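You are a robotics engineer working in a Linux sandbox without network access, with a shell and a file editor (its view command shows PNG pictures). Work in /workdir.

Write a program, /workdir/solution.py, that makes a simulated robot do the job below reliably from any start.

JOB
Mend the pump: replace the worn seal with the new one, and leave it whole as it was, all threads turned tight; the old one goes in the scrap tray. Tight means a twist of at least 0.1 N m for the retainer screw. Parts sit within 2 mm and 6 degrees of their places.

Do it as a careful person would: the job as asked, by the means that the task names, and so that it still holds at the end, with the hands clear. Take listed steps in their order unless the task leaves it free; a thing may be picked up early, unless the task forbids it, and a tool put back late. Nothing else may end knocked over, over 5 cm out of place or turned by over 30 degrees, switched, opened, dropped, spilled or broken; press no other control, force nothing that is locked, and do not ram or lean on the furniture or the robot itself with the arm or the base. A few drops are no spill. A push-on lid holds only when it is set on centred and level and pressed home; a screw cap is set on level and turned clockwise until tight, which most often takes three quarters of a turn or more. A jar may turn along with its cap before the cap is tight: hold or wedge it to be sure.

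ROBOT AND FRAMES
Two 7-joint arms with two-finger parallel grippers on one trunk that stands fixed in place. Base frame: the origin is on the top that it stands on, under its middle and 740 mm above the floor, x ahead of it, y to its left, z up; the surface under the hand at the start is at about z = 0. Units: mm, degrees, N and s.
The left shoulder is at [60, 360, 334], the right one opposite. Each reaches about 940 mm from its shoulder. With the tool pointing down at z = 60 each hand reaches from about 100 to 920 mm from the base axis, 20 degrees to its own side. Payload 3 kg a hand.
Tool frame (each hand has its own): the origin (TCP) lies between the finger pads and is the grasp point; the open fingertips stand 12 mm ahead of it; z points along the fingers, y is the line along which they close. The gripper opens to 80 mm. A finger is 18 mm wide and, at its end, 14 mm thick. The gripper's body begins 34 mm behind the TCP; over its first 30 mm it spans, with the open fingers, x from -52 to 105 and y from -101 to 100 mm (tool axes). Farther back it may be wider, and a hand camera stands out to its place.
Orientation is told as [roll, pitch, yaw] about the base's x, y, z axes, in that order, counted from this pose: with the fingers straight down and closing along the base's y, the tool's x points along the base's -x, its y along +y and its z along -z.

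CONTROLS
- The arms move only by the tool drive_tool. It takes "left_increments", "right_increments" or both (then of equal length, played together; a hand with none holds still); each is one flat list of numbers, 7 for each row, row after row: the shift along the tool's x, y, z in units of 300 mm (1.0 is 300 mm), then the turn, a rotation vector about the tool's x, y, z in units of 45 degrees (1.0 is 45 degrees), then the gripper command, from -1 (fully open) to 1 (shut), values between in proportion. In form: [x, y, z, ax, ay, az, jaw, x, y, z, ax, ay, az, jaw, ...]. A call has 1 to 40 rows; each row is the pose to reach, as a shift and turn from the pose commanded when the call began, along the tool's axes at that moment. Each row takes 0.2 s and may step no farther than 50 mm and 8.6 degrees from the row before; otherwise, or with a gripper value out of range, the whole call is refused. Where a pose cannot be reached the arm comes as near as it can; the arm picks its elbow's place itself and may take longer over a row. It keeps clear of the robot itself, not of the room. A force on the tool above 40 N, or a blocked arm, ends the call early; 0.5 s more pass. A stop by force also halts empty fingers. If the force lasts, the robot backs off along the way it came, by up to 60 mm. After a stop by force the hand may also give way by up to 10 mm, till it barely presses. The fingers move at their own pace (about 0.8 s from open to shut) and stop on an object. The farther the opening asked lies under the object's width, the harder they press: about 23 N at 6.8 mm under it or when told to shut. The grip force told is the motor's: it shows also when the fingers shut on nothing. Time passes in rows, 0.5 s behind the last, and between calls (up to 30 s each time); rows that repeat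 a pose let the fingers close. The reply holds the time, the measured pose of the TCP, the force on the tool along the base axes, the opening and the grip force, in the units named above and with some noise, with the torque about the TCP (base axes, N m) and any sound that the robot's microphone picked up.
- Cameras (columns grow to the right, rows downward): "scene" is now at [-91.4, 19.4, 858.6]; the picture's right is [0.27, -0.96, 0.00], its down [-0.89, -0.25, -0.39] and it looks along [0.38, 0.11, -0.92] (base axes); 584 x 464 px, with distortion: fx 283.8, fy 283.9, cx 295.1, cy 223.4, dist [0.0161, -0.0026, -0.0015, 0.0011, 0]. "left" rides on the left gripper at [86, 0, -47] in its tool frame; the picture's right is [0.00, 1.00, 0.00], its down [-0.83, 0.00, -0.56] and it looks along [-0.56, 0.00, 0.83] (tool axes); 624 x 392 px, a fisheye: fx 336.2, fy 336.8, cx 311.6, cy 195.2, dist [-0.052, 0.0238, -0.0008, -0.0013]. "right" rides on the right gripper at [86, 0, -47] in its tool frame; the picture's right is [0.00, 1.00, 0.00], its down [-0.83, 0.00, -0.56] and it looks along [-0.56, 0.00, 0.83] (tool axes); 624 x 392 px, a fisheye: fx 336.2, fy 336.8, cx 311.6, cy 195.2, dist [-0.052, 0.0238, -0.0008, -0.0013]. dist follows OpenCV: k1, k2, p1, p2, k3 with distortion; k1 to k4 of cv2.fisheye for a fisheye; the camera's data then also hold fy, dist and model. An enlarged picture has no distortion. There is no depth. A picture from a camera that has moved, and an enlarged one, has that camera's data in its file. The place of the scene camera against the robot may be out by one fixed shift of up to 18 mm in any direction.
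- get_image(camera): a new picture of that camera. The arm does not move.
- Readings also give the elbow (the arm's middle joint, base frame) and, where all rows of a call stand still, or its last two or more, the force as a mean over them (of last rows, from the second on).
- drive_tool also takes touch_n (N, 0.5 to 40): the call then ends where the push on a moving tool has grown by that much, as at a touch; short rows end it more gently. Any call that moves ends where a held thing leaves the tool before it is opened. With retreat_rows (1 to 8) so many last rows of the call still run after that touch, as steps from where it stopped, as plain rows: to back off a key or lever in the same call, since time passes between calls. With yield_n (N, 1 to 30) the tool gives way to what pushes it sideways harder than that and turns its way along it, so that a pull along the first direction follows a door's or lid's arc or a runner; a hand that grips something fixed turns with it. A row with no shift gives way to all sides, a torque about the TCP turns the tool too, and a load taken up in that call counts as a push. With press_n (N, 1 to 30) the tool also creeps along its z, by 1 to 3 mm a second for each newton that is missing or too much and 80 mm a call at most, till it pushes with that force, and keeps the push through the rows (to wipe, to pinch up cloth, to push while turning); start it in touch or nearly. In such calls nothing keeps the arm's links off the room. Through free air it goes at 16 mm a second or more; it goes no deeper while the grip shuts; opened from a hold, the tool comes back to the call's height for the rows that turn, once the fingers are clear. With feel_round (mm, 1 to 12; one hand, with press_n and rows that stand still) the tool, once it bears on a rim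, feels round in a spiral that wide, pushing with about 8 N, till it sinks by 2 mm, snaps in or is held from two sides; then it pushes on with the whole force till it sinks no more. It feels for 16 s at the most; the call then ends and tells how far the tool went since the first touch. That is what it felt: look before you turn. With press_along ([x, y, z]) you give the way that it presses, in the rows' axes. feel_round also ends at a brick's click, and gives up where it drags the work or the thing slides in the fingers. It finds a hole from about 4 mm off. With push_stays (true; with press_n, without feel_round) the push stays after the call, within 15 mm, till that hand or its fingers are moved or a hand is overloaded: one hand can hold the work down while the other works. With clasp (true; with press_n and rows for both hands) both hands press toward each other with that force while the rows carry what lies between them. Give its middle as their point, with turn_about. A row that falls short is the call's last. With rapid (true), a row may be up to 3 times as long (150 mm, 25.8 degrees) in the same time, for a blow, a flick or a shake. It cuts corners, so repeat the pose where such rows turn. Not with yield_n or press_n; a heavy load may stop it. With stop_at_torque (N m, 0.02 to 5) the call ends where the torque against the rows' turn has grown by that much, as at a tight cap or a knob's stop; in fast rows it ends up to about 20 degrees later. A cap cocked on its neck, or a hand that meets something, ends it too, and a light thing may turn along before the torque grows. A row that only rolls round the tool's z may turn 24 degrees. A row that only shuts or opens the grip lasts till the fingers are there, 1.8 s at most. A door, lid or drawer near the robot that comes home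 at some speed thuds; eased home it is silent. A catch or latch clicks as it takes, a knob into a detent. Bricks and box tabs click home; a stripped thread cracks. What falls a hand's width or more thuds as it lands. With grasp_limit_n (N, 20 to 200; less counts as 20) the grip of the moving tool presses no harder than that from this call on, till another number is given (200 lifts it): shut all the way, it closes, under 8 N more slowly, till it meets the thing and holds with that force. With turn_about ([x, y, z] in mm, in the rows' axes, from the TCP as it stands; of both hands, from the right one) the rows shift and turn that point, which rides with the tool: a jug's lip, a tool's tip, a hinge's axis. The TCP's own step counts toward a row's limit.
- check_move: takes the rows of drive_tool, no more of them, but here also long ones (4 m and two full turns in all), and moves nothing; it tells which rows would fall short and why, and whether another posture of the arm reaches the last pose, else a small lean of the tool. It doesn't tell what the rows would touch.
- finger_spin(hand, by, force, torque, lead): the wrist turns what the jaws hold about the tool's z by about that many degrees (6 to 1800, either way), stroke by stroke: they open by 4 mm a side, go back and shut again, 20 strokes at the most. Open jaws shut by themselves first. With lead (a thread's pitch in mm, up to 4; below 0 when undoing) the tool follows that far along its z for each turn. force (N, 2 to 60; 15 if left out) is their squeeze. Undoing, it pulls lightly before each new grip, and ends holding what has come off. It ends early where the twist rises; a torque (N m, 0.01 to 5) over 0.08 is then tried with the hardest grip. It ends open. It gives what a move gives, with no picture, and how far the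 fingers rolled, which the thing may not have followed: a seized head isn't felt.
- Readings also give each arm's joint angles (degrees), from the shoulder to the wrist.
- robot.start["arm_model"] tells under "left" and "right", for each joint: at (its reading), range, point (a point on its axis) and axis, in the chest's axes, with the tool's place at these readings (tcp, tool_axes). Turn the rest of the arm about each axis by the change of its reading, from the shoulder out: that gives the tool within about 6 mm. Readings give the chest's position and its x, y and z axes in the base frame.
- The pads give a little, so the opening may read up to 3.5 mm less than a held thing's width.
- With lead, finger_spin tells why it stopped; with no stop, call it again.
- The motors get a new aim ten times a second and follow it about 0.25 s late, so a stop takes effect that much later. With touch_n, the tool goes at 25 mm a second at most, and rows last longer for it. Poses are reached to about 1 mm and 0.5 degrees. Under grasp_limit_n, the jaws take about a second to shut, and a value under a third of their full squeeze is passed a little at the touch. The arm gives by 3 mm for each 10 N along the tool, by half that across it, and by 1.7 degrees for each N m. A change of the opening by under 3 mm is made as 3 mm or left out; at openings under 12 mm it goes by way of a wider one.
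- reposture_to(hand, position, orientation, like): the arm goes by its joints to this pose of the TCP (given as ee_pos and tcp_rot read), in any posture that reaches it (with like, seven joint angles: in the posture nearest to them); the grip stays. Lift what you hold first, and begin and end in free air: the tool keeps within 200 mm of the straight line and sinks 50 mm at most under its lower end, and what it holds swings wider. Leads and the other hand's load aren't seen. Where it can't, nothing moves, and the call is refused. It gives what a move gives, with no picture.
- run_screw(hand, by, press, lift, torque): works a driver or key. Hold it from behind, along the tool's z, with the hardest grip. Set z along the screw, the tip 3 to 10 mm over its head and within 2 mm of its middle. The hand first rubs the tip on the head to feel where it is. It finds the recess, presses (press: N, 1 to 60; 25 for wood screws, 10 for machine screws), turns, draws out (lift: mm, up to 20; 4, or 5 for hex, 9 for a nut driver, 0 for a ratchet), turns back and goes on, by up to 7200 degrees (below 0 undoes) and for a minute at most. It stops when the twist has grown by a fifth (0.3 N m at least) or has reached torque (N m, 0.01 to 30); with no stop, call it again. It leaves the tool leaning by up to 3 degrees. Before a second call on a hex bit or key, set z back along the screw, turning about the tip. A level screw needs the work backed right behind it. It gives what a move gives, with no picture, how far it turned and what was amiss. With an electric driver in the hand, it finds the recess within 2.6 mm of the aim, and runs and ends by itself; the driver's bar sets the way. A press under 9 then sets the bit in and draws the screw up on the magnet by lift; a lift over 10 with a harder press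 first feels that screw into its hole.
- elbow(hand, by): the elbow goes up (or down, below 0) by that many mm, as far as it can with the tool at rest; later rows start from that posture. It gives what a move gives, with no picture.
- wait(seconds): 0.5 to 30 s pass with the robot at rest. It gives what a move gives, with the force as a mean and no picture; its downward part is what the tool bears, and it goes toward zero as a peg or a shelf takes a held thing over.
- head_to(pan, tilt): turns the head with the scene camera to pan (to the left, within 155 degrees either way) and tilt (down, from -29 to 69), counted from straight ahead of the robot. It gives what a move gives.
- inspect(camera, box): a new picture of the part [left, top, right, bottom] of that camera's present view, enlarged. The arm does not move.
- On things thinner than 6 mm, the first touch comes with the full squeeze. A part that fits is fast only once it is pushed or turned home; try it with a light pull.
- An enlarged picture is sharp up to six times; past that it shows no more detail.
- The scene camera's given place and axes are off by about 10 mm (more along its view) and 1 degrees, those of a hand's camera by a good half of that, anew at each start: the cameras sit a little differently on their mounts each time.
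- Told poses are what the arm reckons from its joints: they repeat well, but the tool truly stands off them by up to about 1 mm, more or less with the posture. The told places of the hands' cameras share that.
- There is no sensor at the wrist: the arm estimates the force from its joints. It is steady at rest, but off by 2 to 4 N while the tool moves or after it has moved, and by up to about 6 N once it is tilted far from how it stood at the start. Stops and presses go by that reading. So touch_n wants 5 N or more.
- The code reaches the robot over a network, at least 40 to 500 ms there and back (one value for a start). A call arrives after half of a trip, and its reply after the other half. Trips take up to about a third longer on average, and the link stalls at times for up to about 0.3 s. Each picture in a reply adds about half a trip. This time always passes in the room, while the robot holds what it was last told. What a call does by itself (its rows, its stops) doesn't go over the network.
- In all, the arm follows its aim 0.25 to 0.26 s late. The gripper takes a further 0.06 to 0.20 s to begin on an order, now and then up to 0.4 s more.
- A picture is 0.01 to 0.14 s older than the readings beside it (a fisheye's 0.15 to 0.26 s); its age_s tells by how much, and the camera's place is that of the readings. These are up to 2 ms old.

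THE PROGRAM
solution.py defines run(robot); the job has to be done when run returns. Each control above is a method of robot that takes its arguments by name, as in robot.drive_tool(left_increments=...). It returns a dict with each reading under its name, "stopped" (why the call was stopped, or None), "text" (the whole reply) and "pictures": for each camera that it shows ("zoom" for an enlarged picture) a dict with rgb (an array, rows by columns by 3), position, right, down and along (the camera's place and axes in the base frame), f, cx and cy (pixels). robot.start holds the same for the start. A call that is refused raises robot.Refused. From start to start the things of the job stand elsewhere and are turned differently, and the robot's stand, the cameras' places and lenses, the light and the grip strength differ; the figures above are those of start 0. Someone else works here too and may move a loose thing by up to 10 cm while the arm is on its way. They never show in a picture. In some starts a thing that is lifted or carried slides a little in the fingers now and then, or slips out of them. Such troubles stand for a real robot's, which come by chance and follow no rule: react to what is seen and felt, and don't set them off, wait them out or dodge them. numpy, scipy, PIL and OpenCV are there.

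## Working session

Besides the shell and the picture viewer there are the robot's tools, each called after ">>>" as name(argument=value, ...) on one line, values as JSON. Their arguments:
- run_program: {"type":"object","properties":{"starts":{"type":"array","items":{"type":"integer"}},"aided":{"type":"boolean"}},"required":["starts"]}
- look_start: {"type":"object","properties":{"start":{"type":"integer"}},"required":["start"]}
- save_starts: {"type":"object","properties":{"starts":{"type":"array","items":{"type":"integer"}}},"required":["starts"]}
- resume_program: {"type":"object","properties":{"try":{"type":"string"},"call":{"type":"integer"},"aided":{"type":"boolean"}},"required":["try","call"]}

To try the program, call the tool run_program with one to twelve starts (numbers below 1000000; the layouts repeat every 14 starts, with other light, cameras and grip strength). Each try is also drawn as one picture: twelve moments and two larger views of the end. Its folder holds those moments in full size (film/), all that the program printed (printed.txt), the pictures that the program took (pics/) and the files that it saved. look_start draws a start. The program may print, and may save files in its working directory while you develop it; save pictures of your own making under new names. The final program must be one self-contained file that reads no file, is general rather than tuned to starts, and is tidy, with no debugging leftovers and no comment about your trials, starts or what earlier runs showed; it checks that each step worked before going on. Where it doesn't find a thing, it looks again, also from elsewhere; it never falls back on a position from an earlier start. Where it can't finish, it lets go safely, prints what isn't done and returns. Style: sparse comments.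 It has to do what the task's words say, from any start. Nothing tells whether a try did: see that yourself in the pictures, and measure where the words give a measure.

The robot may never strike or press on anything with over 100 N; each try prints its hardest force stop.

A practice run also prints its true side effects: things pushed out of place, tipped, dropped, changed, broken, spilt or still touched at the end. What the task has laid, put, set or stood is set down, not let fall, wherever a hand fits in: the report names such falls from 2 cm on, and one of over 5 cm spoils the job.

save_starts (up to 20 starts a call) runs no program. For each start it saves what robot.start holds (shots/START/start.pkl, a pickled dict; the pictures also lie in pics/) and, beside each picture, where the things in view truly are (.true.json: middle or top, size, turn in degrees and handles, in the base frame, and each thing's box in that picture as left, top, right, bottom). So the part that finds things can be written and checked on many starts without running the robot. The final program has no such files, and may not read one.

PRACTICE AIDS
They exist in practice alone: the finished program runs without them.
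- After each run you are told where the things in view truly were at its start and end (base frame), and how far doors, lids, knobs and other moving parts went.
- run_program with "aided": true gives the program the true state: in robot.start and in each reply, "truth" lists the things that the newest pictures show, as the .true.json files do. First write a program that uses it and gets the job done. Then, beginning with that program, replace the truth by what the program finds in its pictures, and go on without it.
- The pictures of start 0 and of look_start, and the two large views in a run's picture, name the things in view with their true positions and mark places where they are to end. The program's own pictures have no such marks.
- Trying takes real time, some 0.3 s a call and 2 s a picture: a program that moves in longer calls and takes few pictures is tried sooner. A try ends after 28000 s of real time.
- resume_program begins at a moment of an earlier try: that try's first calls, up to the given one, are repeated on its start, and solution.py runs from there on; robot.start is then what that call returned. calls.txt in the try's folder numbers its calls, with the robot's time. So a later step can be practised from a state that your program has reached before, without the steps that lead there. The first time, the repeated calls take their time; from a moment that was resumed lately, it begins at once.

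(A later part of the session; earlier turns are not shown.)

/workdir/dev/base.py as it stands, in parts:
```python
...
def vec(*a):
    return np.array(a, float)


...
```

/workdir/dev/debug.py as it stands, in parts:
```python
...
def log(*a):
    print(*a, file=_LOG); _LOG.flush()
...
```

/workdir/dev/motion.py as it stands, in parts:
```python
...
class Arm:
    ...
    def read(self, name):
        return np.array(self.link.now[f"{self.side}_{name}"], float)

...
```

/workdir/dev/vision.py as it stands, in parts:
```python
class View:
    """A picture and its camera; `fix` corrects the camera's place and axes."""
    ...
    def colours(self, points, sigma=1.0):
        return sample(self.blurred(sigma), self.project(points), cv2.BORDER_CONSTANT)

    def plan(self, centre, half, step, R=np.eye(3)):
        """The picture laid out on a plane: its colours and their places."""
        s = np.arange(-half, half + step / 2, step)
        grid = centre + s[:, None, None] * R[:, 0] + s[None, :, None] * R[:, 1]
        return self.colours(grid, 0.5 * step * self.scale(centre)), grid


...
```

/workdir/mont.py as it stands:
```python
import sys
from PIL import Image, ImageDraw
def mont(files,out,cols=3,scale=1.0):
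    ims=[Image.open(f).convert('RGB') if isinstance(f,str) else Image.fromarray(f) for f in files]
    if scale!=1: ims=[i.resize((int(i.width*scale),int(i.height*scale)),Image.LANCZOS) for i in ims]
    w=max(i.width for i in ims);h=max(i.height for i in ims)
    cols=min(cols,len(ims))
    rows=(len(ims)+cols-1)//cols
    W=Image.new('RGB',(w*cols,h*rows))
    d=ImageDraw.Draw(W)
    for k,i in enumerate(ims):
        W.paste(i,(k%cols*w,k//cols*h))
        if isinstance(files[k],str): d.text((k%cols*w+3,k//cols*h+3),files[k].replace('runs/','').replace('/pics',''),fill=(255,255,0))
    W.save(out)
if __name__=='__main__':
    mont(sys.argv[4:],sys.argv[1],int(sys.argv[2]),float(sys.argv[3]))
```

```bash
        self.right.go(self.hole + [15, -80, 240], R)
        self.right.straighten()
        self.right.follow([(self.hole + [20, -160, 380], R), (self.job.pump + [80, 100, 450], frame(150))])

    def find(self):
        for y in (200, 320, 80):
            self.right.hop(vec(250, y, 350), frame(180), 350)
            cross = find_cross(self.right.look(), self.right.level(vec(230, y + 100), DRIVER_TOP), 250)
            cross = cross and find_cross(self.right.zoom(cross[0], 40), cross[0], 30)
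            if cross:
                return cross
        raise Trouble("the driver is not to be found")

    def fetch(self):
        arm = self.right
        self.go_to_block()
        for _ in range(4):
            top, turn = self.find()
            self.hole, R = arm.level(top, BLOCK_TOP), frame(180 + turn)
            arm.go(self.hole + [15, -80, 240], R)
            arm.reposture(ELBOW_OUT)
            arm.go(top + UP * 45, R)
            cross = find_cross(arm.zoom(top, 45), top, 30)
            if not cross:
                continue
            self.hole, self.R = arm.level(cross[0], BLOCK_TOP), frame(180 + cross[1])
            note("cross", cross[0].round(1), round(cross[1], 1))  #D
            arm.go(cross[0] + UP * 18, self.R, rest=0)
            arm.go(cross[0] - UP * 28, self.R, step=5, touch_n=15)
            arm.grip(0)
            if arm.holds(42) and arm.p[2] < cross[0][2] - 20:
                self.held, self.reach = True, 220 + arm.p[2] - cross[0][2]
                arm.rise(80, step=8)
                self.check()
                return self.leave_block(self.R)
            arm.grip(80)
        raise Trouble("the driver cannot be gripped")

    def measure(self):
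        """Finds the bit's tip in the hand and the way that the bar is set, against the bare bench."""
        arm = self.right
        self.check()
        p, R, depth = arm.p, arm.R, self.reach - 98
        view = arm.zoom(p + R @ [0, 0, self.reach - 25], 50)
        rgb, grid = view.plan(p + R @ [20, 0, depth], 22, 0.1, R)
        bars = [blob for blob in blobs(tinted(rgb, *GREEN), grid, 5) if blob.width > 3 and blob.length > 7]
        if not bars:
            raise Trouble("the driver's bar is not to be seen")
        bar = (max(bars, key=lambda blob: len(blob.points)).points - p) @ R
        end = bar[:, 0].max()
        self.inward = np.ptp(bar[:, 0]) < 12.5
        lean = vec(end - (20.1 if self.inward else 30.1), 0.65 * bar[bar[:, 0] > end - 4, 1].mean(), depth) / depth
        bit = Fit(view, BIT, p + R @ lean * self.reach, [4.5, 2.5], R @ np.diag([1, -1, -1]))
        self.tip = (bit.p - p) @ R if bit.score > 0.3 else lean * self.reach
        note("tip", (lean * self.reach).round(1), ((bit.p - p) @ R).round(1), round(bit.score, 2), np.ptp(bar[:, 0]).round(1), true_tip(arm))  #D

    def stand_by_pump(self):
        self.right.swing((self.job.pump + [130, -40, 400], frame(90)))
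        self.measure()

    def set_way(self, inward):
        for attempt in range(4):
            self.stand_by_pump()
            if self.inward == inward:
                return
            self.push_bar(1 if inward else -1, 12 + 3 * attempt)
        raise Trouble("the driver's bar does not shift")

    def push_bar(self, sign, force):
        left, right = self.left, self.right
        station, R, reaching = vec(390, -10, 532), frame(-15), frame(-105, -88)
        bar, ahead, push = station + R @ self.tip * (1 - 102.5 / self.reach), heading(-105), -sign * R[:, 0]
        right.swing((station - [0, 100, 0], R))
        self.job.stand_back()
        left.opening = 80
        left.swing((bar - ahead * 110, reaching))
        right.go(station, R)
        around = bar - UP * 3 - ahead * 4
        left.go(around - ahead * 30 - push * 3, reaching, rest=0)
        if not left.go(around - push * 3, reaching, step=5, touch_n=12, rest=0):
            left.go(around + push * 6, reaching, step=5, rest=0)
            left.go(around + push * 26, reaching, step=1.5, touch_n=force, rest=0)
            note("switch", ((left.p - around) @ push).round(1), self.link.heard("click"))  #D
            left.go(around + push * 5, reaching, step=5, rest=0)
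        left.go(bar - ahead * 110, reaching)
        right.go(station - [0, 100, 0], R)
        self.job.stand_back()

    def find_head(self, height):
        """The screw's head, and how far it stands over the retainer's foot."""
        arm, pump = self.right, self.job.pump
        arm.go(at_height(pump, self.reach + 190), frame(90))
        view = arm.zoom(arm.level(pump, 145), 32)
        retainer = Fit(view, RETAINER, arm.level(pump, RETAINER_SEAT), [8, 8])
        head = Fit(view, HEAD, arm.level(retainer.p, height), [5, 5])
        if min(retainer.score, head.score) < 0.3:
            raise Trouble("the screw is not to be seen")
        ray = head.p - view.eye
        over = (retainer.p - head.p)[:2] @ ray[:2] / (ray[:2] @ ray[:2]) * ray[2]
        note("head", (head.p - pump).round(1), round(height + over, 1))  #D
        return head.p, height + over

    def run_on(self, head, inward):
        """Presses the bit on the screw till it goes no farther: the head's last height, and whether the clutch slipped."""
        arm, R = self.right, frame(90)
        p, clicked = head - R @ self.tip, False
        arm.go(p + UP * 16, R, step=10, rest=0)
        if not arm.go(p + UP * 4, R, step=3, touch_n=7, rest=0):
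            arm.go(p - UP * 14, R, step=1, touch_n=6, rest=0)
        zs = [round(arm.p[2] - p[2], 1)]  #D
        for k in range(7):
            z = arm.p[2]
            arm.press(14, 2)
            clicked |= self.link.heard("click")
            zs.append((round(arm.p[2] - p[2], 1), arm.read("ft_torque")[2], int(clicked)))  #D
            if k > 0 and abs(arm.p[2] - z) < 0.4:
                break
        height = arm.p[2] - arm.table - self.reach + 2.7
        note("screw", *zs, round(height, 1), (arm.p - p)[:2].round(1))  #D
        arm.go(arm.p + UP * 2, turned(3 if inward else 0) @ arm.R, step=1, rest=0)
        arm.rise(10, step=2, rest=0)
        arm.rise(20, step=8, rest=0)
        return height, clicked

    def drive(self, inward):
        before, after = (SCREW_LOOSE, SCREW_TIGHT) if inward else (SCREW_TIGHT, SCREW_LOOSE)
        for nudge in (0, 0, 2, -2, 4, -4):
            self.set_way(inward)
            head, _ = self.find_head(before)
            felt, clicked = self.run_on(head + [0, nudge, 0], inward)
            _, seen = self.find_head(after)
            if clicked == inward and abs(felt - after) < 2.5 and abs(seen - after) < 4:
                return self.right.swing((self.job.pump + [130, -40, 400], frame(90)))
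        raise Trouble("the screw does not go " + ("tight" if inward else "loose"))

    def find_hole(self):
        for shift in (0, -60, 50):
            self.right.go(self.hole + [15, shift - 80, 240], self.R)
            for p in sweep(self.right.look(), HOLE, self.hole, 130):
                view = self.right.zoom(p, 20)
                hole = Fit(view, HOLE, p, [4, 4])
                if hole.score > 0.4 and tinted(view.colours(hole.p + circle(14, 0)), *ORANGE).mean() > 0.8:
                    return hole.p
        raise Trouble("the hole in the tool block is not to be found")

    def put_back(self):
        arm, R = self.right, self.R
        self.set_way(inward=False)
        self.go_to_block()
        self.stand_by_block(R)
        arm.reposture(ELBOW_OUT)
        for _ in range(3):
            self.hole = self.find_hole()
            arm.go(self.hole + UP * 35 - R @ self.tip, R)
            hole = Fit(arm.zoom(self.hole, 20), HOLE, self.hole, [8, 8])
            if hole.score < 0.35:
                continue
            p = hole.p - R @ self.tip
            arm.go(p + UP * 10, R, step=8, rest=0)
            for _ in range(3):
                arm.go(p - UP * 70, R, step=3, touch_n=9, rest=0)
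                note("driver down", (arm.p - p).round(1), arm.read("contact_force"))  #D
                if not 8 < p[2] - arm.p[2] < 58:
                    break
            if p[2] - arm.p[2] > 50:
                arm.grip(80)
                self.held = False
                arm.rise(80, step=15, rest=0)
                self.leave_block(R)
                return arm.swing(AWAY)
            arm.go(p + UP * 35, R, step=8)
        raise Trouble("the driver does not go into its block")


class Job:
    def __init__(self, robot):
        self.link = Link(robot)
        self.left, self.right = Arm(self.link, "left"), Arm(self.link, "right")
        self.driver, self.holding = Driver(self), None
        self.cylinder = Part("cylinder", CYLINDER, width=57, hold=31, clear=42)
        self.retainer = Part("retainer", RETAINER, width=25.4, hold=20.8, clear=13, limit=25)
        self.worn = Part("worn seal", SEAL, width=42.2, hold=13, clear=6, opening=40.5)
        self.new = Part("new seal", SEAL, width=42.2, hold=13, clear=6, opening=40.5)

    def stand_back(self):
        arm = self.left
        if arm.p[2] < 280:
            arm.rise(300 - arm.p[2], rest=0)
        if np.abs(arm.q - PARK).max() < 30:
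            arm.follow(arm.joint_way(WAITING))
        elif np.abs(arm.q - WAITING).max() > 15:
            arm.swing(arm.pose_at(WAITING))

    def park(self):
        self.stand_back()
        self.left.follow(self.left.joint_way(PARK))
        self.left.reposture(PARK)

    def come_to_pump(self):
        if distance(self.right.p, AWAY[0]) > 20:
            self.right.swing(AWAY)
        self.stand_back()
        self.left.swing((self.pump + [20, 0, 280], frame(WORK_YAW)))

    def travel(self, p, R):
        """Moves the left hand about the pump; it turns only in the open, in front of the pump."""
        arm, hub = self.left, self.pump + [130, -40, 230]
        if distance(arm.p[:2], p[:2]) < 25 and distance(arm.R, R).max() < 0.2:
            return arm.go(p, R)
        if distance(arm.R, R).max() > 0.45:
            arm.follow([(at_height(arm.p, max(arm.p[2], 200)), arm.R), (hub, arm.R), (hub, frame(170)), (hub, R)], rest=0)
        arm.hop(p, R, 200)

    def find_pump(self):
        scene = View(self.link.now["pictures"]["scene"])
        for pan in (-10, -30, 30, None):
            for p in sweep(scene, CYLINDER, vec(330, 0, CYLINDER_SEAT), 400, 3):
                reed = find_reed(self.link.zoom("scene", scene, p + UP * 48.4, 40), p + UP * 48.4)
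                if reed:
                    return scene, reed.centre
            if pan is None:
                raise Trouble("the pump is not to be found")
            self.link("head_to", pan=pan, tilt=67)
            scene = self.link.look("scene")

    def survey(self):
        self.scene, mark = self.find_pump()
        self.right.swing((mark + [150, -100, 190], frame(30)))
        top, _ = self.right.calibrate(mark, [(30, 0, 0, 150), (90, 0, 50, 70), (120, 20, 0, 60),
                                             (180, 0, 0, 70), (180, -15, -40, 140)])
        self.right.go(top + [110, -80, 200], frame(150))
        self.right.swing(AWAY)
        self.left.swing(self.left.pose_at(MIDWAY))
        top, turn = self.left.calibrate(at_height(top, mark[2]), [(-90, 0, 0, 150), (180, -15, -40, 140), (180, 0, 0, 70),
                                                                  (120, 20, 0, 60), (100, 0, 50, 70)])
        self.pump, self.pump_turn, self.scene_error = at_height(top, 0), turn, at_height(mark - top, 0)
        self.cylinder.p, self.cylinder.R = self.left.level(top, CYLINDER_SEAT), turned(turn)
        self.cylinder.rest = self.free_spot(self.pump + [240, -130, 0])
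        self.retainer.rest = self.free_spot(self.pump + [150, -20, 0], self.cylinder.rest)

    def free_spot(self, wish, *taken):
        rgb, grid = self.scene.plan(wish + self.scene_error, 200, 4)
        hue = np.median(cv2.cvtColor(rgb, cv2.COLOR_RGB2HSV)[..., 0])
        room = 4 * cv2.distanceTransform(tinted(rgb, hue, 25, 0.15).astype(np.uint8), cv2.DIST_L2, 5)
        spots = grid - self.scene_error
        for p in taken:
            room = np.minimum(room, distance(spots, p) - 75)
        merit = np.minimum(room, 50) - 0.1 * distance(spots, wish)
        note("spot", (spots.reshape(-1, 3)[merit.argmax()] - wish).round(), merit.max().round())  #D
        return self.left.level(spots.reshape(-1, 3)[merit.argmax()], 0)

    def locate(self, part, spread=8):
        """Measures a standing part close to where it should be."""
        view = part.seen_by(self.left)
        if part.shape is CYLINDER:
            reed = find_reed(view, part.p + UP * 48.4)
            if not reed:
                return False
            part.p, part.R = reed.centre - UP * 48.4, turned(wrap(bearing(reed.along) - 155, 180) + 65)
        fit = Fit(view, part.shape, part.p, [spread, spread], part.R)
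        if fit.score < 0.38 or not part.looks_right(view, fit.p):
            return False
        part.p = fit.p
        return True

    def search(self, part):
        note("!!! search", part.name)  #D
        arm, last = self.left, part.p
        levels = {arm.table, last[2]} if last[2] < 30 else {arm.table}
        for stance in (None, [130, -40, 230], [260, -100, 230], [150, -160, 230], [170, 80, 300]):
            if stance:
                self.travel(self.pump + stance, frame(185))
            view = arm.look()
            for z in sorted(levels, reverse=True):
                for part.p in sweep(view, part.shape, at_height(arm.p, z), 260, 3):
                    if self.locate(part):
                        return
        raise Trouble(f"the {part.name} is not to be found")

    def grasp_frame(self, part):
        arm = self.left
        if part.shape is CYLINDER:
            return part.R @ frame(WORK_YAW)
        if part.p[2] > 100 or distance(part.p[:2], self.right.shoulder[:2]) > 310:
            return frame(WORK_YAW)
        for lean in (0, 13, 20):
            R = frame(185, -lean)
            if arm.can_reach(*[(part.p + UP * z, R) for z in (200, 110, 55, part.hold)]):
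                break
        return R

    def grasp(self, part):
        arm = self.left
        for _ in range(5):
            R, arm.opening = self.grasp_frame(part), min(part.width + 19, 80)
            reach = UP * (part.hold - 9) - R[:, 2] * 9
            self.travel(part.p + reach + UP * 45, R)
            if not self.locate(part):
                self.search(part)
                continue
            arm.go(part.p + reach + UP * 35, R, step=8, rest=0)
            if not arm.go(part.p + reach, R, step=4, touch_n=12):
                arm.grip(part.opening, part.limit)
                if arm.holds(part.width):
                    if part.shape is not CYLINDER:
                        part.R = turned(bearing(R[:, 1]) - 90 - WORK_YAW)
                    self.holding = part
                    return part.attach(arm)
                arm.grip(part.width + 19)
            note("!!! grasp failed", part.name)  #D
            arm.rise(45, step=10)
        raise Trouble(f"the {part.name} cannot be gripped")

    def lift(self, part):
        self.left.rise(10, step=1.5, rest=0)
        self.left.rise(part.clear + 5, step=6, rest=0)
        self.check(part)

    def check(self, part):
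        if not self.left.holds(part.width):
            raise Dropped(f"the {part.name} left the hand")

    def release(self, part, gap=19):
        part.track(self.left)
        self.left.grip(part.width + gap)
        self.holding = None
        self.left.rise(48, step=10)

    def carry(self, part, deliver, take=None):
        """Takes a part and hands it to `deliver`; what slips out on the way is picked up again."""
        for _ in range(4):
            try:
                if take and part.p[2] > 100:
                    take()
                else:
                    self.grasp(part)
                    self.lift(part)
                return deliver(part)
            except Dropped:
                note("!!! dropped", part.name, self.left.p)  #D
                self.holding, part.p = None, self.left.level(self.left.p, 0)
                self.left.opening = 80
                self.left.rise(max(220 - self.left.p[2], 10))
                self.search(part)
        raise Trouble(f"the {part.name} keeps slipping out")

    def measure_held(self, part):
        arm = self.left
        self.check(part)
        part.track(arm)
        view, spin = part.seen_by(arm), 10 * (part.shape is CYLINDER)
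        fit = Fit(view, part.shape, part.p, [3, 3, 0, 0, 0, spin], part.R)
        slid = Fit(view, part.shape, part.p, [7, 7, 6, 10, 10, spin], part.R, part.hold)
        if slid.score > max(fit.score + 0.15, 0.4):
            note("!!! slid", part.name, (slid.p - part.p).round(1), round(slid.tilt))  #D
            fit = slid
        if fit.score > 0.35:
            part.p, part.R = fit.p, fit.R
            part.attach(arm)

    def lower(self, part, p, R):
        """Sets the held part down by touch; tells how far short of its place it stops."""
        self.left.go(p + UP * 12, R, step=15, rest=0)
        self.check(part)
        for _ in range(2):
            self.left.go(p - UP * 4, R, step=1.5, touch_n=5, rest=0)
            if self.left.p[2] - p[2] < 2:
                break
        return self.left.p[2] - p[2]

    def set_aside(self, part):
        p, R = part.tool_pose(part.rest, turned(self.pump_turn))
        self.travel(p + UP * 50, R)
        short = self.lower(part, p, R)
        note("aside", part.name, round(short, 1))  #D
        self.release(part)
        part.p, part.R = self.left.level(part.p, 0), turned(self.pump_turn)
        if not self.locate(part):
            self.search(part)

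    def install(self, part, seat):
        arm = self.left
        for _ in range(3):
            place = arm.level(self.pump, seat), turned(self.pump_turn)
            p, R = part.tool_pose(*place)
            self.travel(p + UP * (part.clear + 20), R)
            self.measure_held(part)
            p, R = part.tool_pose(*place)
            for height in (8, 2):
                arm.go(p + UP * (part.clear + height), R, step=4, rest=0)
            arm.go(p - UP * 3, R, step=1.2, touch_n=6, rest=0)
            zs = [round(arm.p[2] - p[2], 1)]  #D
            if part.shape is not SEAL:
                arm.press(14, 2)
                zs.append(round(arm.p[2] - p[2], 1))  #D
            if arm.p[2] - p[2] > 1.8:
                arm.press(10, 2, feel_round=3)
                zs.append(round(arm.p[2] - p[2], 1))  #D
            note("install", part.name, *zs, (arm.p - p)[:2].round(1))  #D
            if arm.p[2] - p[2] < 2.5:
                self.release(part)
                part.p, part.R = place
                return self.confirm(part)
            self.lift(part)
        raise Trouble(f"the {part.name} does not go home")

    def confirm(self, part):
        """Sees that a part sits on the pump, and so where the pump now stands."""
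        if not self.locate(part, 4):
            raise Trouble(f"the {part.name} does not sit on the pump")
        note("confirm", part.name, (part.p - self.pump).round(1))  #D
        self.pump = at_height(part.p, 0)

    def sight_pump(self, shape, height):
        arm = self.left
        for above in (60, 80):
            self.travel(arm.level(self.pump, height + above), frame(WORK_YAW))
            fit = Fit(arm.zoom(arm.level(self.pump, height + 5), 34), shape, arm.level(self.pump, height), [8, 8])
            if fit.score > 0.38:
                note("sight", (fit.p - self.pump).round(1))  #D
                self.pump = at_height(fit.p, 0)
                return
        raise Trouble("the piston is not to be seen")

    def remove_cylinder(self):
        self.carry(self.cylinder, self.set_aside)

    def undo_screw(self):
        self.driver.fetch()
        self.driver.drive(inward=False)

    def free_retainer(self):
        """Draws the retainer out of the worn seal; if the seal clings to it, both go back for another try."""
        arm, part = self.left, self.retainer
        for attempt in range(14):
            self.grasp(part)
            p, R, seat = arm.p, arm.R, arm.level(part.p, SEAL_SEAT)
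            sway = R[:, 1] * (attempt % 2)
            arm.play([(p + UP * 0.6 * k + sway * (-1) ** (k // 2), R) for k in range(1, 12)]
                     + [(p + UP * z, R) for z in (8, 11, 14, 17, 17)])
            view = arm.zoom(seat + UP * 10, 34)
            stays, clings = (Fit(view, LIP, seat + UP * z, [2, 2, 1], R @ np.diag([1, -1, -1])).score for z in (0, 17))
            note("stays", round(stays, 2), round(clings, 2), true("worn seal"))  #D
            if stays > max(clings, 0.4):
                self.pump = at_height(seat, 0)
                arm.rise(22, step=6, rest=0)
                return self.check(part)
            arm.go(p + UP * 7, R, step=4, rest=0)
            arm.go(p - UP * 3, R, step=1.2, touch_n=5, rest=0)
            arm.grip(part.width + 19)
            self.holding = None
        raise Trouble("the worn seal clings to the retainer")

    def remove_retainer(self):
        self.come_to_pump()
        self.retainer.p = self.left.level(self.pump, RETAINER_SEAT)
        self.carry(self.retainer, self.set_aside, self.free_retainer)

    def beside_shoulder(self, towards, radius):
        return at_height(self.left.shoulder + heading(towards) * radius, 320)

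    def find_tray(self, part):
        arm = self.left
        for towards in (50, 65, 35, 50):
            arm.go(self.beside_shoulder(towards, 320), leaning(towards, 10, 0))
            tray = find_tray(arm.look(), arm.level(arm.p, TRAY_RIM), 300)
            if tray:
                out = at_height(tray.centre - arm.shoulder, 0) + [7, 0, 0]
                R = leaning(bearing(out), max(0, (320 - distance(out, 0)) / 4), tray.turn)
                arm.go(tray.centre + UP * 90, R)
                fit = Fit(arm.look(), TRAY, tray.centre, [20, 20, 0, 0, 0, 8], turned(tray.turn))
                if fit.score > 0.35:
                    return arm.level(fit.p, TRAY_FLOOR), R
        raise Trouble("the scrap tray is not to be found")

    def scrap(self, part):
        arm = self.left
        way = [(self.beside_shoulder(-20, 380), frame(-60)), (self.beside_shoulder(50, 320), leaning(50, 10, 0))]
        arm.rise(310 - arm.p[2], rest=0)
        arm.swing(*way)
        floor, R = self.find_tray(part)
        short = self.lower(part, floor + [7, 0, part.hold], R)
        note("scrap", round(short, 1))  #D
        self.release(part, 6)
        arm.rise(40)
        landed = [p for p in sweep(arm.look(), SEAL, floor, 80, 1) if distance(p, floor) < 40]
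        arm.go(*way[1])
        arm.swing(way[0], (self.pump + [20, 0, 320], frame(WORK_YAW)))
        if not landed:
            raise Trouble("the worn seal is not in the tray")

    def remove_seal(self):
        self.worn.p = self.left.level(self.pump, SEAL_SEAT)
        self.carry(self.worn, self.scrap)

    def fit_seal(self):
        self.sight_pump(PISTON, SEAL_SEAT)
        self.travel(self.pump + [130, -40, 230], frame(185))
        self.new.p = self.left.level(self.left.p, STAND_TOP)
        self.search(self.new)
        self.carry(self.new, lambda part: self.install(part, SEAL_SEAT))

    def fit_retainer(self):
        self.carry(self.retainer, lambda part: self.install(part, RETAINER_SEAT))

    def tighten_screw(self):
        self.stand_back()
        self.driver.drive(inward=True)

    def fit_cylinder(self):
        self.come_to_pump()
        self.sight_pump(RETAINER, RETAINER_SEAT)
        self.carry(self.cylinder, lambda part: self.install(part, CYLINDER_SEAT))
        self.left.rise(110)

    def steps(self):
        return [("find the pump", self.survey), ("take off the cylinder", self.remove_cylinder),
                ("undo the screw", self.undo_screw), ("take off the retainer", self.remove_retainer),
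                ("scrap the worn seal", self.remove_seal), ("fit the new seal", self.fit_seal),
                ("refit the retainer", self.fit_retainer), ("tighten the screw", self.tighten_screw),
                ("put the driver back", self.driver.put_back), ("refit the cylinder", self.fit_cylinder)]


def run(robot):
    job = Job(robot)
    todo = job.steps()
    try:
        while todo:
            todo[0][1]()
            todo.pop(0)
    except (Trouble, robot.Refused) as trouble:
        log(traceback.format_exc())  #D
        print(f"Stopped: {trouble}. Not done: {', '.join(name for name, _ in todo)}.")
    else:
        print("The pump is mended.")
E
python3 - <<'E'
s=open('/workdir/dev/shapes.py').read()
s=s.replace('KNOB =','LIP = Shape(lines=[circle(r, z, arc=(-65, 66)) for r, z in ((20.75, 8.5), (19.7, 8.2), (21.35, 1.2))])\nKNOB =')
open('/workdir/dev/shapes.py','w').write(s)
E
cat > dev/debug.py <<'E'


# ---- development only
import traceback, pickle, re
np.set_printoptions(suppress=True, legacy="1.25")
_LOG = open("log.txt","w")
DBG = dict(n=0, truth={}, prev={}, fits=[])
def log(*a):
    print(*a, file=_LOG); _LOG.flush()
def note(*a):
    log(f"   >>{DBG['n']}",*a)
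def true(name):
    t=DBG["truth"].get(name); return t and (t.get("centre") or t.get("top"), t.get("tilt"))
def true_tip(arm):
    t=DBG["truth"].get("electric cross screwdriver shaft"); return t and ((vec(*t["pivot"])-arm.p)@arm.R).round(1)
_call = Link.__call__
def _logged(self, name, **args):
    DBG["n"] += 1
    try:
        o = _call(self, name, **args)
    except self.robot.Refused as e:
        log(DBG["n"], name, "REFUSED", e); raise
    for t in o.get("truth") or []:
        DBG["truth"][t["name"]] = t
    h = args.get("hand") or ("left" if "left_increments" in args else "right" if "right_increments" in args else None)
    if name == "check_move": log(DBG["n"], name, o["text"][:200])
    elif h:
        extra = [l[:160] for l in o["text"].split("\n") if not l.startswith(("clock","left_","right_","chest","head pan","stopped in","stops so far")) and "joints allow" not in l]
        opts = {k: v for k, v in args.items() if not k.endswith("increments") and k not in ("hand","position","orientation","like","press_along")}
        log(DBG["n"], name[:5], h[0], o["clock"], o[h+"_ee_pos"], o[h+"_tcp_rot"], "F", o[h+"_contact_force"], "Tz", o[h+"_ft_torque"][2], "g", o[h+"_finger_gap"], o[h+"_grasp_force"], "q", [round(x) for x in o[h+"_joint angles"]], opts or "", str(o["stopped"] or "")[:110], extra or "")
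    elif name in ("inspect", "get_image"):
        log(DBG["n"], name, args.get("camera"))
    ch = []
    for t in o.get("truth") or []:
        if "shaft" in t["name"]: continue
        s = (t.get("centre") or t.get("top"), t.get("yaw"), t.get("tilt")) if "now" not in t else t["now"]
        key = t["name"] + str("top" in t)
        if DBG["prev"].get(key) != s: ch.append(f"{t['name'][:14]} {s}")
        DBG["prev"][key] = s
    if ch: log("      T:", "; ".join(ch))
    return o
Link.__call__ = _logged
_fit = Fit.__init__
def _fitted(self, view, shape, p, spread, *a, **k):
    _fit(self, view, shape, p, spread, *a, **k)
    name = next((n for n, v in globals().items() if v is shape), "?")
    DBG["fits"].append(dict(n=DBG["n"], cam={k: v for k, v in view.picture.items() if k != "rgb"}, fix=view.fix, shape=name, p=p, spread=spread, args=a, fp=self.p, fR=self.R, score=self.score))
    log(f"   fit{DBG['n']}", name, len(spread), self.p.round(1), (self.p-p).round(1), "tilt", round(self.tilt), "yaw", round(bearing(self.R[:,0]),1), "score", round(self.score,2))
Fit.__init__ = _fitted
_run = run
def run(robot):
    try: _run(robot)
    except Exception: log(traceback.format_exc()); print(traceback.format_exc()[-300:])
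    pickle.dump(DBG["fits"], open("fits.pkl","wb"))
E
cat > build.sh <<'E'
#!/bin/bash
# build.sh [final|extra files]
cd /workdir
if [ "$1" = final ]; then cat dev/base.py dev/vision.py dev/shapes.py dev/motion.py dev/job.py | grep -v '#D$' > solution.py
else cat dev/base.py dev/vision.py dev/shapes.py dev/motion.py dev/job.py dev/debug.py "$@" > solution.py; fi
python3 -m py_compile solution.py; wc -l solution.py
E
chmod +x build.sh; ./build.sh; python3 -m pyflakes solution.py 2>/dev/null | head
```

```text
from contextlib import suppress

import cv2
import numpy as np
from scipy.optimize import least_squares
from scipy.spatial.transform import Rotation as Rot

UP = np.array([0.0, 0.0, 1.0])
DOWN = np.diag([-1.0, 1.0, -1.0])
1115 solution.py
```

>>> run_program(starts=[101,26], aided=true)

```text
start 101: the program ran to its end; ended at 529 s after 321 calls; force stops 0; side effects: none; picture: runs/019_start101/film.png
truly, at the start (base frame, mm): new seal middle [250.0, -260.0, 20.0], turned -90.0 degrees; finned cylinder middle [190.0, -40.0, 134.0], turned -90.0 degrees; scrap tray top [250.0, 600.0, 4.0], turned -180.0 degrees; cup seal leaflet middle [492.0, 430.0, 133.0], turned -96.0 degrees; electric cross screwdriver middle [211.0, 390.0, 159.0], turned -90.0 degrees; way bar (green end pushed in: it drives in; red: o middle [216.0, 390.0, 108.0], slid to -5.0 (shut -5.0, open 5.0)
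truly, at the end (base frame, mm): new seal middle [190.0, -40.0, 134.0], turned -156.0 degrees; seal retainer middle [190.0, -40.0, 139.0], turned -94.0 degrees; finned cylinder middle [430.0, -170.0, 24.0], turned -91.0 degrees; retainer screw middle [190.0, -40.0, 137.0], turned 152.0 degrees; worn seal middle [255.0, 602.0, 8.0], turned 146.0 degrees; scrap tray top [250.0, 600.0, 4.0], turned -180.0 degrees; returned twin pump middle [181.0, 20.0, 120.0], turned -90.0 degrees; cross screwdriver middle [180.0, -251.0, 15.0], turned -89.0 degrees
truly, parts that move: way bar (green end pushed in: it drives in; red: o slides from -5 (shut) to 5 (open) mm: -5 at the start, -5 to 5 on the way, -5 at the end; electric cross screwdriver shaft turns from 0 (shut) to 360 (open) degrees: -0 at the start, -0 to 5337.5 on the way, 3168.6 at the end
solution.py:121: RuntimeWarning: Degrees of freedom <= 0 for slice
  self.along = np.linalg.eigh(np.cov(self.points.T))[1][:, -1]
  c *= np.true_divide(1, fact)
  c *= np.true_divide(1, fact)
^^
    raise LinAlgError("Eigenvalues did not converge")
numpy.linalg.LinAlgError: Eigenvalues did not converge

start 26: the program ran to its end; ended at 508 s after 267 calls; force stops 0; side effects: none; picture: runs/019_start26/film.png
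truly, at the start (base frame, mm): new seal middle [200.0, -310.0, 20.0], turned -90.0 degrees; finned cylinder middle [140.0, -90.0, 134.0], turned -90.0 degrees; cup seal leaflet middle [404.0, 323.0, 133.0], turned -104.0 degrees
truly, at the end (base frame, mm): new seal middle [139.0, -90.0, 134.0], turned -157.0 degrees; seal retainer middle [140.0, -91.0, 139.0], turned -93.0 degrees; finned cylinder middle [140.0, -90.0, 134.0], turned -90.0 degrees; retainer screw middle [139.0, -90.0, 137.0], turned 119.0 degrees; worn seal middle [203.0, 548.0, 8.0], turned 150.0 degrees; scrap tray top [200.0, 553.0, 4.0], turned 180.0 degrees; returned twin pump middle [131.0, -30.0, 120.0], turned -90.0 degrees; cross screwdriver middle [-8.0, -177.0, 15.0], turned -75.0 degrees; electric cross screwdriver middle [204.0, 330.0, 159.0], turned -100.0 degrees
truly, parts that move: way bar (green end pushed in: it drives in; red: o slides from -5 (shut) to 5 (open) mm: -5 at the start, -5 to 5 on the way, -5 at the end; electric cross screwdriver shaft turns from 0 (shut) to 360 (open) degrees: -0 at the start, -0 to 5723.2 on the way, 3477.9 at the end
The pump is mended.
```

```bash
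cd /workdir && wc -l dev/{base,vision,shapes,motion,job}.py; grep -E "^   (>>|fit)" runs/019_start26/log.txt | cut -c4-190 | sed 's/ tilt 0//; s/  */ /g; s/\[ /[/g'; echo; grep -E "^   >>" runs/019_start101/log.txt | cut -c4-170| sed 's/  */ /g; s/\[ /[/g'
```

```text
   58 dev/base.py
  162 dev/vision.py
   58 dev/shapes.py
  189 dev/motion.py
  594 dev/job.py
 1061 total
>>13 cal right [-4.413, -2.058, -3.612, -0.235, 0.295, 0.036, 140.992, -90.341, 158.407] 0.04
>>27 cal left [-1.178, -2.125, 1.387, 0.298, -0.801, 0.566, 140.566, -90.435, 158.277] 0.21
>>27 spot [0. 0. 0.] 50.0
>>27 spot [0. 0. 0.] 50.0
fit29 CYLINDER 2 [140.2 -90.1 109.9] [-0. -0. 0.] yaw -0.3 score 0.82
>>37 aside cylinder 0.1
fit40 CYLINDER 2 [381.3 -220.7 -0.1] [-0.1 0.3 0. ] yaw -1.2 score 0.83
>>55 cross [198.9 333.4 226. ] -11.2
fit64 BIT 2 [270.2 -135.2 208. ] [-0.4 0.4 0. ] yaw -90.0 score 0.8
>>64 tip [4.9 -1.1 191.9] [4.5 -0.7 191.9] 0.8 19.5 [3.3 0.5 191.9]
fit66 RETAINER 2 [141. -90.6 131.7] [0.4 -0.2 0. ] yaw 0.0 score 0.8
fit66 HEAD 2 [141.1 -90.6 150. ] [0.1 -0. 0. ] yaw 0.0 score 0.79
>>66 head [0.5 -0.2 150. ] 149.9
>>72 screw -2.3 (1.2, 0.04, 0) (3.4, -0.03, 0) (3.4, -0.03, 0) 156.1 [0.6 0.6]
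fit77 RETAINER 2 [140.5 -90.5 131.7] [-0. -0.1 0. ] yaw 0.0 score 0.78
fit77 HEAD 2 [140.4 -90.8 156. ] [-0.1 -0.2 0. ] yaw 0.0 score 0.89
>>77 head [-0.1 -0.3 156. ] 155.3
fit88 RETAINER 2 [140.6 -90.2 131.6] [-0. 0.2 0. ] yaw 0.0 score 0.83
fit93 LIP 3 [140.5 -90.7 130. ] [-0. -0.5 0.2] yaw -60.0 score 0.84
fit93 LIP 3 [140.9 -92.2 145.9] [0.3 -2. -1. ] yaw -60.0 score 0.31
>>93 stays 0.84 0.31 ([140.0, -90.0, 134.0], 0)
>>97 aside retainer 0.2
fit100 RETAINER 2 [290.4 -110.5 -0.1] [-0.4 -0.2 0. ] yaw -1.1 score 0.92
fit102 SEAL 2 [140.8 -90.5 129.9] [0.2 -0.3 0. ] yaw 0.0 score 0.7
fit115 TRAY 6 [199. 550.6 33.9] [0.1 1.9 0. ] yaw -0.4 score 0.72
>>118 scrap 10.2
fit128 PISTON 2 [140.5 -90.5 129.9] [-0. -0.3 0. ] yaw 0.0 score 0.81
>>128 sight [-0. -0.3 129.9]
>>130 !!! search new seal
fit132 SEAL 2 [201.8 -309.5 15.9] [-1.5 -0.2 0. ] yaw 0.0 score 0.74
fit136 SEAL 2 [201.1 -310.3 15.9] [-0.7 -0.8 0. ] yaw 0.0 score 0.75
fit144 SEAL 6 [141.3 -90.5 156.6] [0.6 -0.2 -0. ] yaw -1.2 score 0.59
fit144 SEAL 6 [140.6 -89.3 155.8] [-0.1 1. -0.7] yaw -1.2 score 0.7
>>147 install new seal -0.4 [-0. -0.6]
fit150 SEAL 2 [140. -90.7 129.9] [-0.6 -0.2 0. ] yaw -1.1 score 0.63
>>150 confirm new seal [-0.6 -0.2 129.9]
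fit152 RETAINER 2 [290.4 -110.4 -0.1] [-0. 0.1 0. ] yaw -1.1 score 0.88
fit159 RETAINER 6 [139.9 -89.6 165.2] [0.1 0.6 -0. ] yaw -0.9 score 0.63
fit159 RETAINER 6 [139.8 -89.3 165. ] [-0. 0.9 -0.2] yaw -0.9 score 0.66
>>163 install retainer 0.7 -0.3 [0.3 -0.2]
fit166 RETAINER 2 [140.6 -90.8 131.6] [0.6 -0.1 0. ] yaw -1.1 score 0.82
>>166 confirm retainer [0.6 -0.1 131.6]
fit173 BIT 2 [271.7 -136.6 207.9] [-0.3 -0.7 -0. ] yaw -90.3 score 0.75
>>173 tip [5.1 -1.2 191.9] [5.9 -0.9 191.9] 0.75 19.5 [4.3 -0.2 191.8]
>>182 switch 24.3 True
fit190 BIT 2 [271.1 -136.6 207.5] [-0.3 -0.3 -0. ] yaw -90.1 score 0.79
>>190 tip [4.7 -0.8 191.9] [5. -0.5 191.9] 0.79 9.5 [3.5 0.6 191.4]
fit192 RETAINER 2 [140.8 -91. 131.7] [0.2 -0.2 0. ] yaw 0.0 score 0.76
fit192 HEAD 2 [140.8 -90.6 156. ] [0. 0.4 0. ] yaw 0.0 score 0.85
>>192 head [0.2 0.2 156. ] 157.3
>>198 screw -1.4 (-5.2, 0.03, 0) (-8.7, 0.21, 0) (-8.9, 0.32, 1) 149.8 [0.4 1. ]
fit203 RETAINER 2 [140.3 -91.3 131.7] [-0.3 -0.5 0. ] yaw 0.0 score 0.76
fit203 HEAD 2 [140.4 -90.8 150. ] [0.1 0.5 0. ] yaw 0.0 score 0.75
>>203 head [-0.2 -0. 150. ] 151.5
fit208 BIT 2 [270.8 -136.4 207.7] [-0.4 -0.7 0. ] yaw -89.8 score 0.61
>>208 tip [4.7 -1.2 191.9] [5.4 -0.8 191.9] 0.61 9.6 [4. -0.1 191.6]
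>>217 switch 23.6 True
fit225 BIT 2 [270.4 -138.5 208.3] [-0.2 0.2 0. ] yaw -90.3 score 0.59
>>225 tip [8.6 -1.1 191.9] [8.4 -0.9 191.9] 0.59 19.6 [7.9 0.5 192.2]
fit233 HOLE 2 [202.1 331. 70. ] [0.6 -1.4 0. ] yaw 0.0 score 0.6
fit235 HOLE 2 [202.2 330.9 70. ] [0.1 -0.1 0. ] yaw 0.0 score 0.68
>>237 driver down [0.8 0.9 -63.7] [-0.2 0.7 -2. ]
fit250 RETAINER 2 [140. -91.2 131.6] [-0.6 -0.4 0. ] yaw 0.0 score 0.72
>>250 sight [-0.6 -0.4 131.6]
fit252 CYLINDER 2 [380.9 -220.7 -0.1] [-0. 0.2 0. ] yaw -1.5 score 0.84
fit259 CYLINDER 6 [139.5 -91.8 172.3] [0.1 -0.2 -0. ] yaw -2.6 score 0.64
fit259 CYLINDER 6 [139.8 -92.1 172.3] [0.4 -0.5 0.1] yaw -2.3 score 0.66
>>263 install cylinder 7.9 -0.3 [0.2 0.6]
fit266 CYLINDER 2 [140.4 -90.8 109.9] [-0.1 0.1 0. ] yaw 0.2 score 0.82
>>266 confirm cylinder [0.3 0.4 109.9]

>>12 cal right [-1.923, 5.813, 1.663, 0.261, 0.433, 0.119, 189.354, -39.628, 158.086] 0.03
>>26 cal left [0.854, 1.205, -13.257, -0.502, -0.211, 0.262, 189.599, -39.873, 158.221] 0.15
>>26 spot [0. 0. 0.] 50.0
>>26 spot [0. 0. 0.] 50.0
>>36 aside cylinder 0.0
>>39 !!! search cylinder
>>66 cross [210.3 390.5 225.7] -0.3
>>75 tip [1.6 1.2 192.4] [-2.1 -1.3 192.4] 0.35 18.0 [-1.1 1.5 192.1]
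>>77 head [0. 0.4 149.7] 150.0
>>83 screw -1.5 (0.8, 0.03, 0) (3.4, 0.15, 0) (3.4, 0.14, 0) 156.1 [0.8 1. ]
>>88 head [-0.3 -0.2 155.7] 155.4
>>102 stays 0.11 0.92 ([190.0, -40.0, 151.0], 0)
>>112 stays 0.92 0.34 ([189.0, -40.0, 134.0], 0)
>>116 aside retainer 0.5
>>137 scrap 2.5
>>147 sight [-0.8 0.3 129.8]
>>149 !!! search new seal
>>165 install new seal 0.0 [0.6 -0.3]
>>168 confirm new seal [0.6 -0.5 129.8]
>>175 !!! dropped retainer [338.8 -60.4 48.7]
>>176 !!! search retainer
>>191 install retainer 3.5 -2.1 [-0.4 -0.2]
>>194 confirm retainer [-0.3 -0. 131.5]
>>201 tip [1.2 1.4 192.4] [-2.5 -1.1 192.4] 0.18 17.9 [-1.6 1. 192.3]
>>210 switch 24.2 True
>>217 tip [0. 0.9 192.4] [-1.7 0.4 192.4] 0.73 7.8 [-2.3 0.3 192.3]
>>219 head [0.3 0.3 155.7] 157.0
>>225 screw -1.2 (-5.1, 0.02, 0) (-8.5, 0.68, 1) (-8.6, 0.32, 1) 150.1 [-0. 0.8]
>>230 head [0.3 0.5 149.7] 151.5
>>233 tip [1. 1.3 192.4] [-0.4 0.8 192.4] 0.77 7.8 [-1.6 0.1 192.8]
>>241 switch 24.0 True
>>248 tip [2.9 1.5 192.4] [1. 0.9 192.4] 0.3 18.0 [-0.4 0.4 192.9]
>>260 driver down [-0.3 0.2 0.2] [-1.4 -0.4 -1.4]
>>268 driver down [0.5 0.4 0.3] [-2.8 0.3 -1.9]
>>276 driver down [-0.2 -0.1 -63.6] [0.3 -0.4 -2. ]
>>289 sight [0.1 -0.1 131.5]
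>>291 !!! search cylinder
>>307 !!! search cylinder
```

View /workdir/pics/m.png

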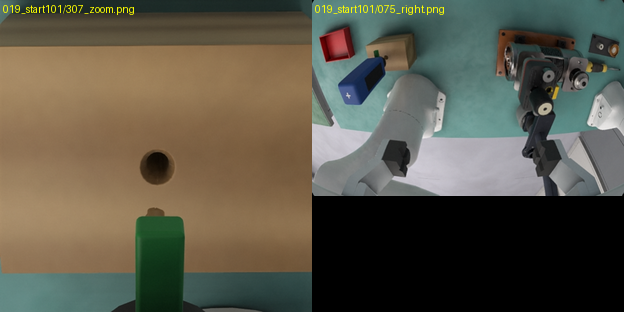

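```bash
cd /workdir && cat > pm.py <<'E'
import sys,glob,re,json,numpy as np
from PIL import Image
from mont import mont
def picmap(r):
    ns=[int(m.group(1)) for l in open(f'/workdir/runs/{r}/log.txt') for m in [re.match(r'(\d+) (inspect|get_image) (left|right|scene)',l)] if m]
    fs=sorted(glob.glob(f'/workdir/runs/{r}/pics/*.png'),key=lambda f:int(f.split('/')[-1].split('_')[0]))
    return dict(zip(ns,fs[len(fs)-len(ns):]))
def load(f):
    d=json.load(open(f[:-4]+'.json')); d={k:np.array(v) if isinstance(v,list) else v for k,v in d.items()}; d['rgb']=np.array(Image.open(f).convert('RGB')); return d
if __name__=='__main__':
    fs=[]
    for a in sys.argv[3:]:
        r,ns=a.split(':'); m=picmap(r); fs+=[m[int(n)][9:] for n in ns.split(',')]
    mont(fs,'pics/m.png',int(sys.argv[1]),float(sys.argv[2]))
E
cat >> off.py <<'E'
from pm import picmap,load
import re,glob
def fixes(r): return {m.group(1):np.array(eval(m.group(2))) for m in re.finditer(r'cal (\w+) (\[.*?\])',open(f'/workdir/runs/{r}/log.txt').read())}
def PV(r,n,side='left'): return View(load(picmap(r)[n]),fixes(r)[side][:6])
E
python3 pm.py 4 0.6 019_start101:39,291,304 019_start26:40; python3 - <<'E'
exec(open('off.py').read())
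for r,n,p in (('019_start101',39,(430,-171,48.2)),('019_start101',291,(430,-171,48.2)),('019_start26',40,(381,-220,48.2))):
    v=PV(r,n); rgb,g=v.plan(vec(*p),35,.15)
    for q in ((0,9,0),(0,-9,0),(15,0,0),(-15,0,0),(0,21,0),(0,-21,0)): c=v.colours(vec(*p)[None]+q,3)[0]; print((c*255).round(),round(float((c[2]-c[1])/(c[2]+c[1]+.02)),3),end=' ')
    print()
E
```

```text
[ 98. 106. 124.] 0.077 [ 81.  90. 111.] 0.098 [207. 198. 188.] -0.027 [243. 234. 223.] -0.025 [253. 246. 235.] -0.022 [195. 187. 176.] -0.028 
[ 97. 103. 119.] 0.069 [ 79.  88. 106.] 0.093 [207. 198. 187.] -0.027 [236. 229. 218.] -0.025 [243. 235. 226.] -0.021 [185. 178. 168.] -0.03 
[ 85.  95. 119.] 0.111 [ 72.  82. 107.] 0.127 [180. 180. 185.] 0.013 [206. 205. 210.] 0.012 [214. 214. 219.] 0.012 [184. 184. 188.] 0.011 
```

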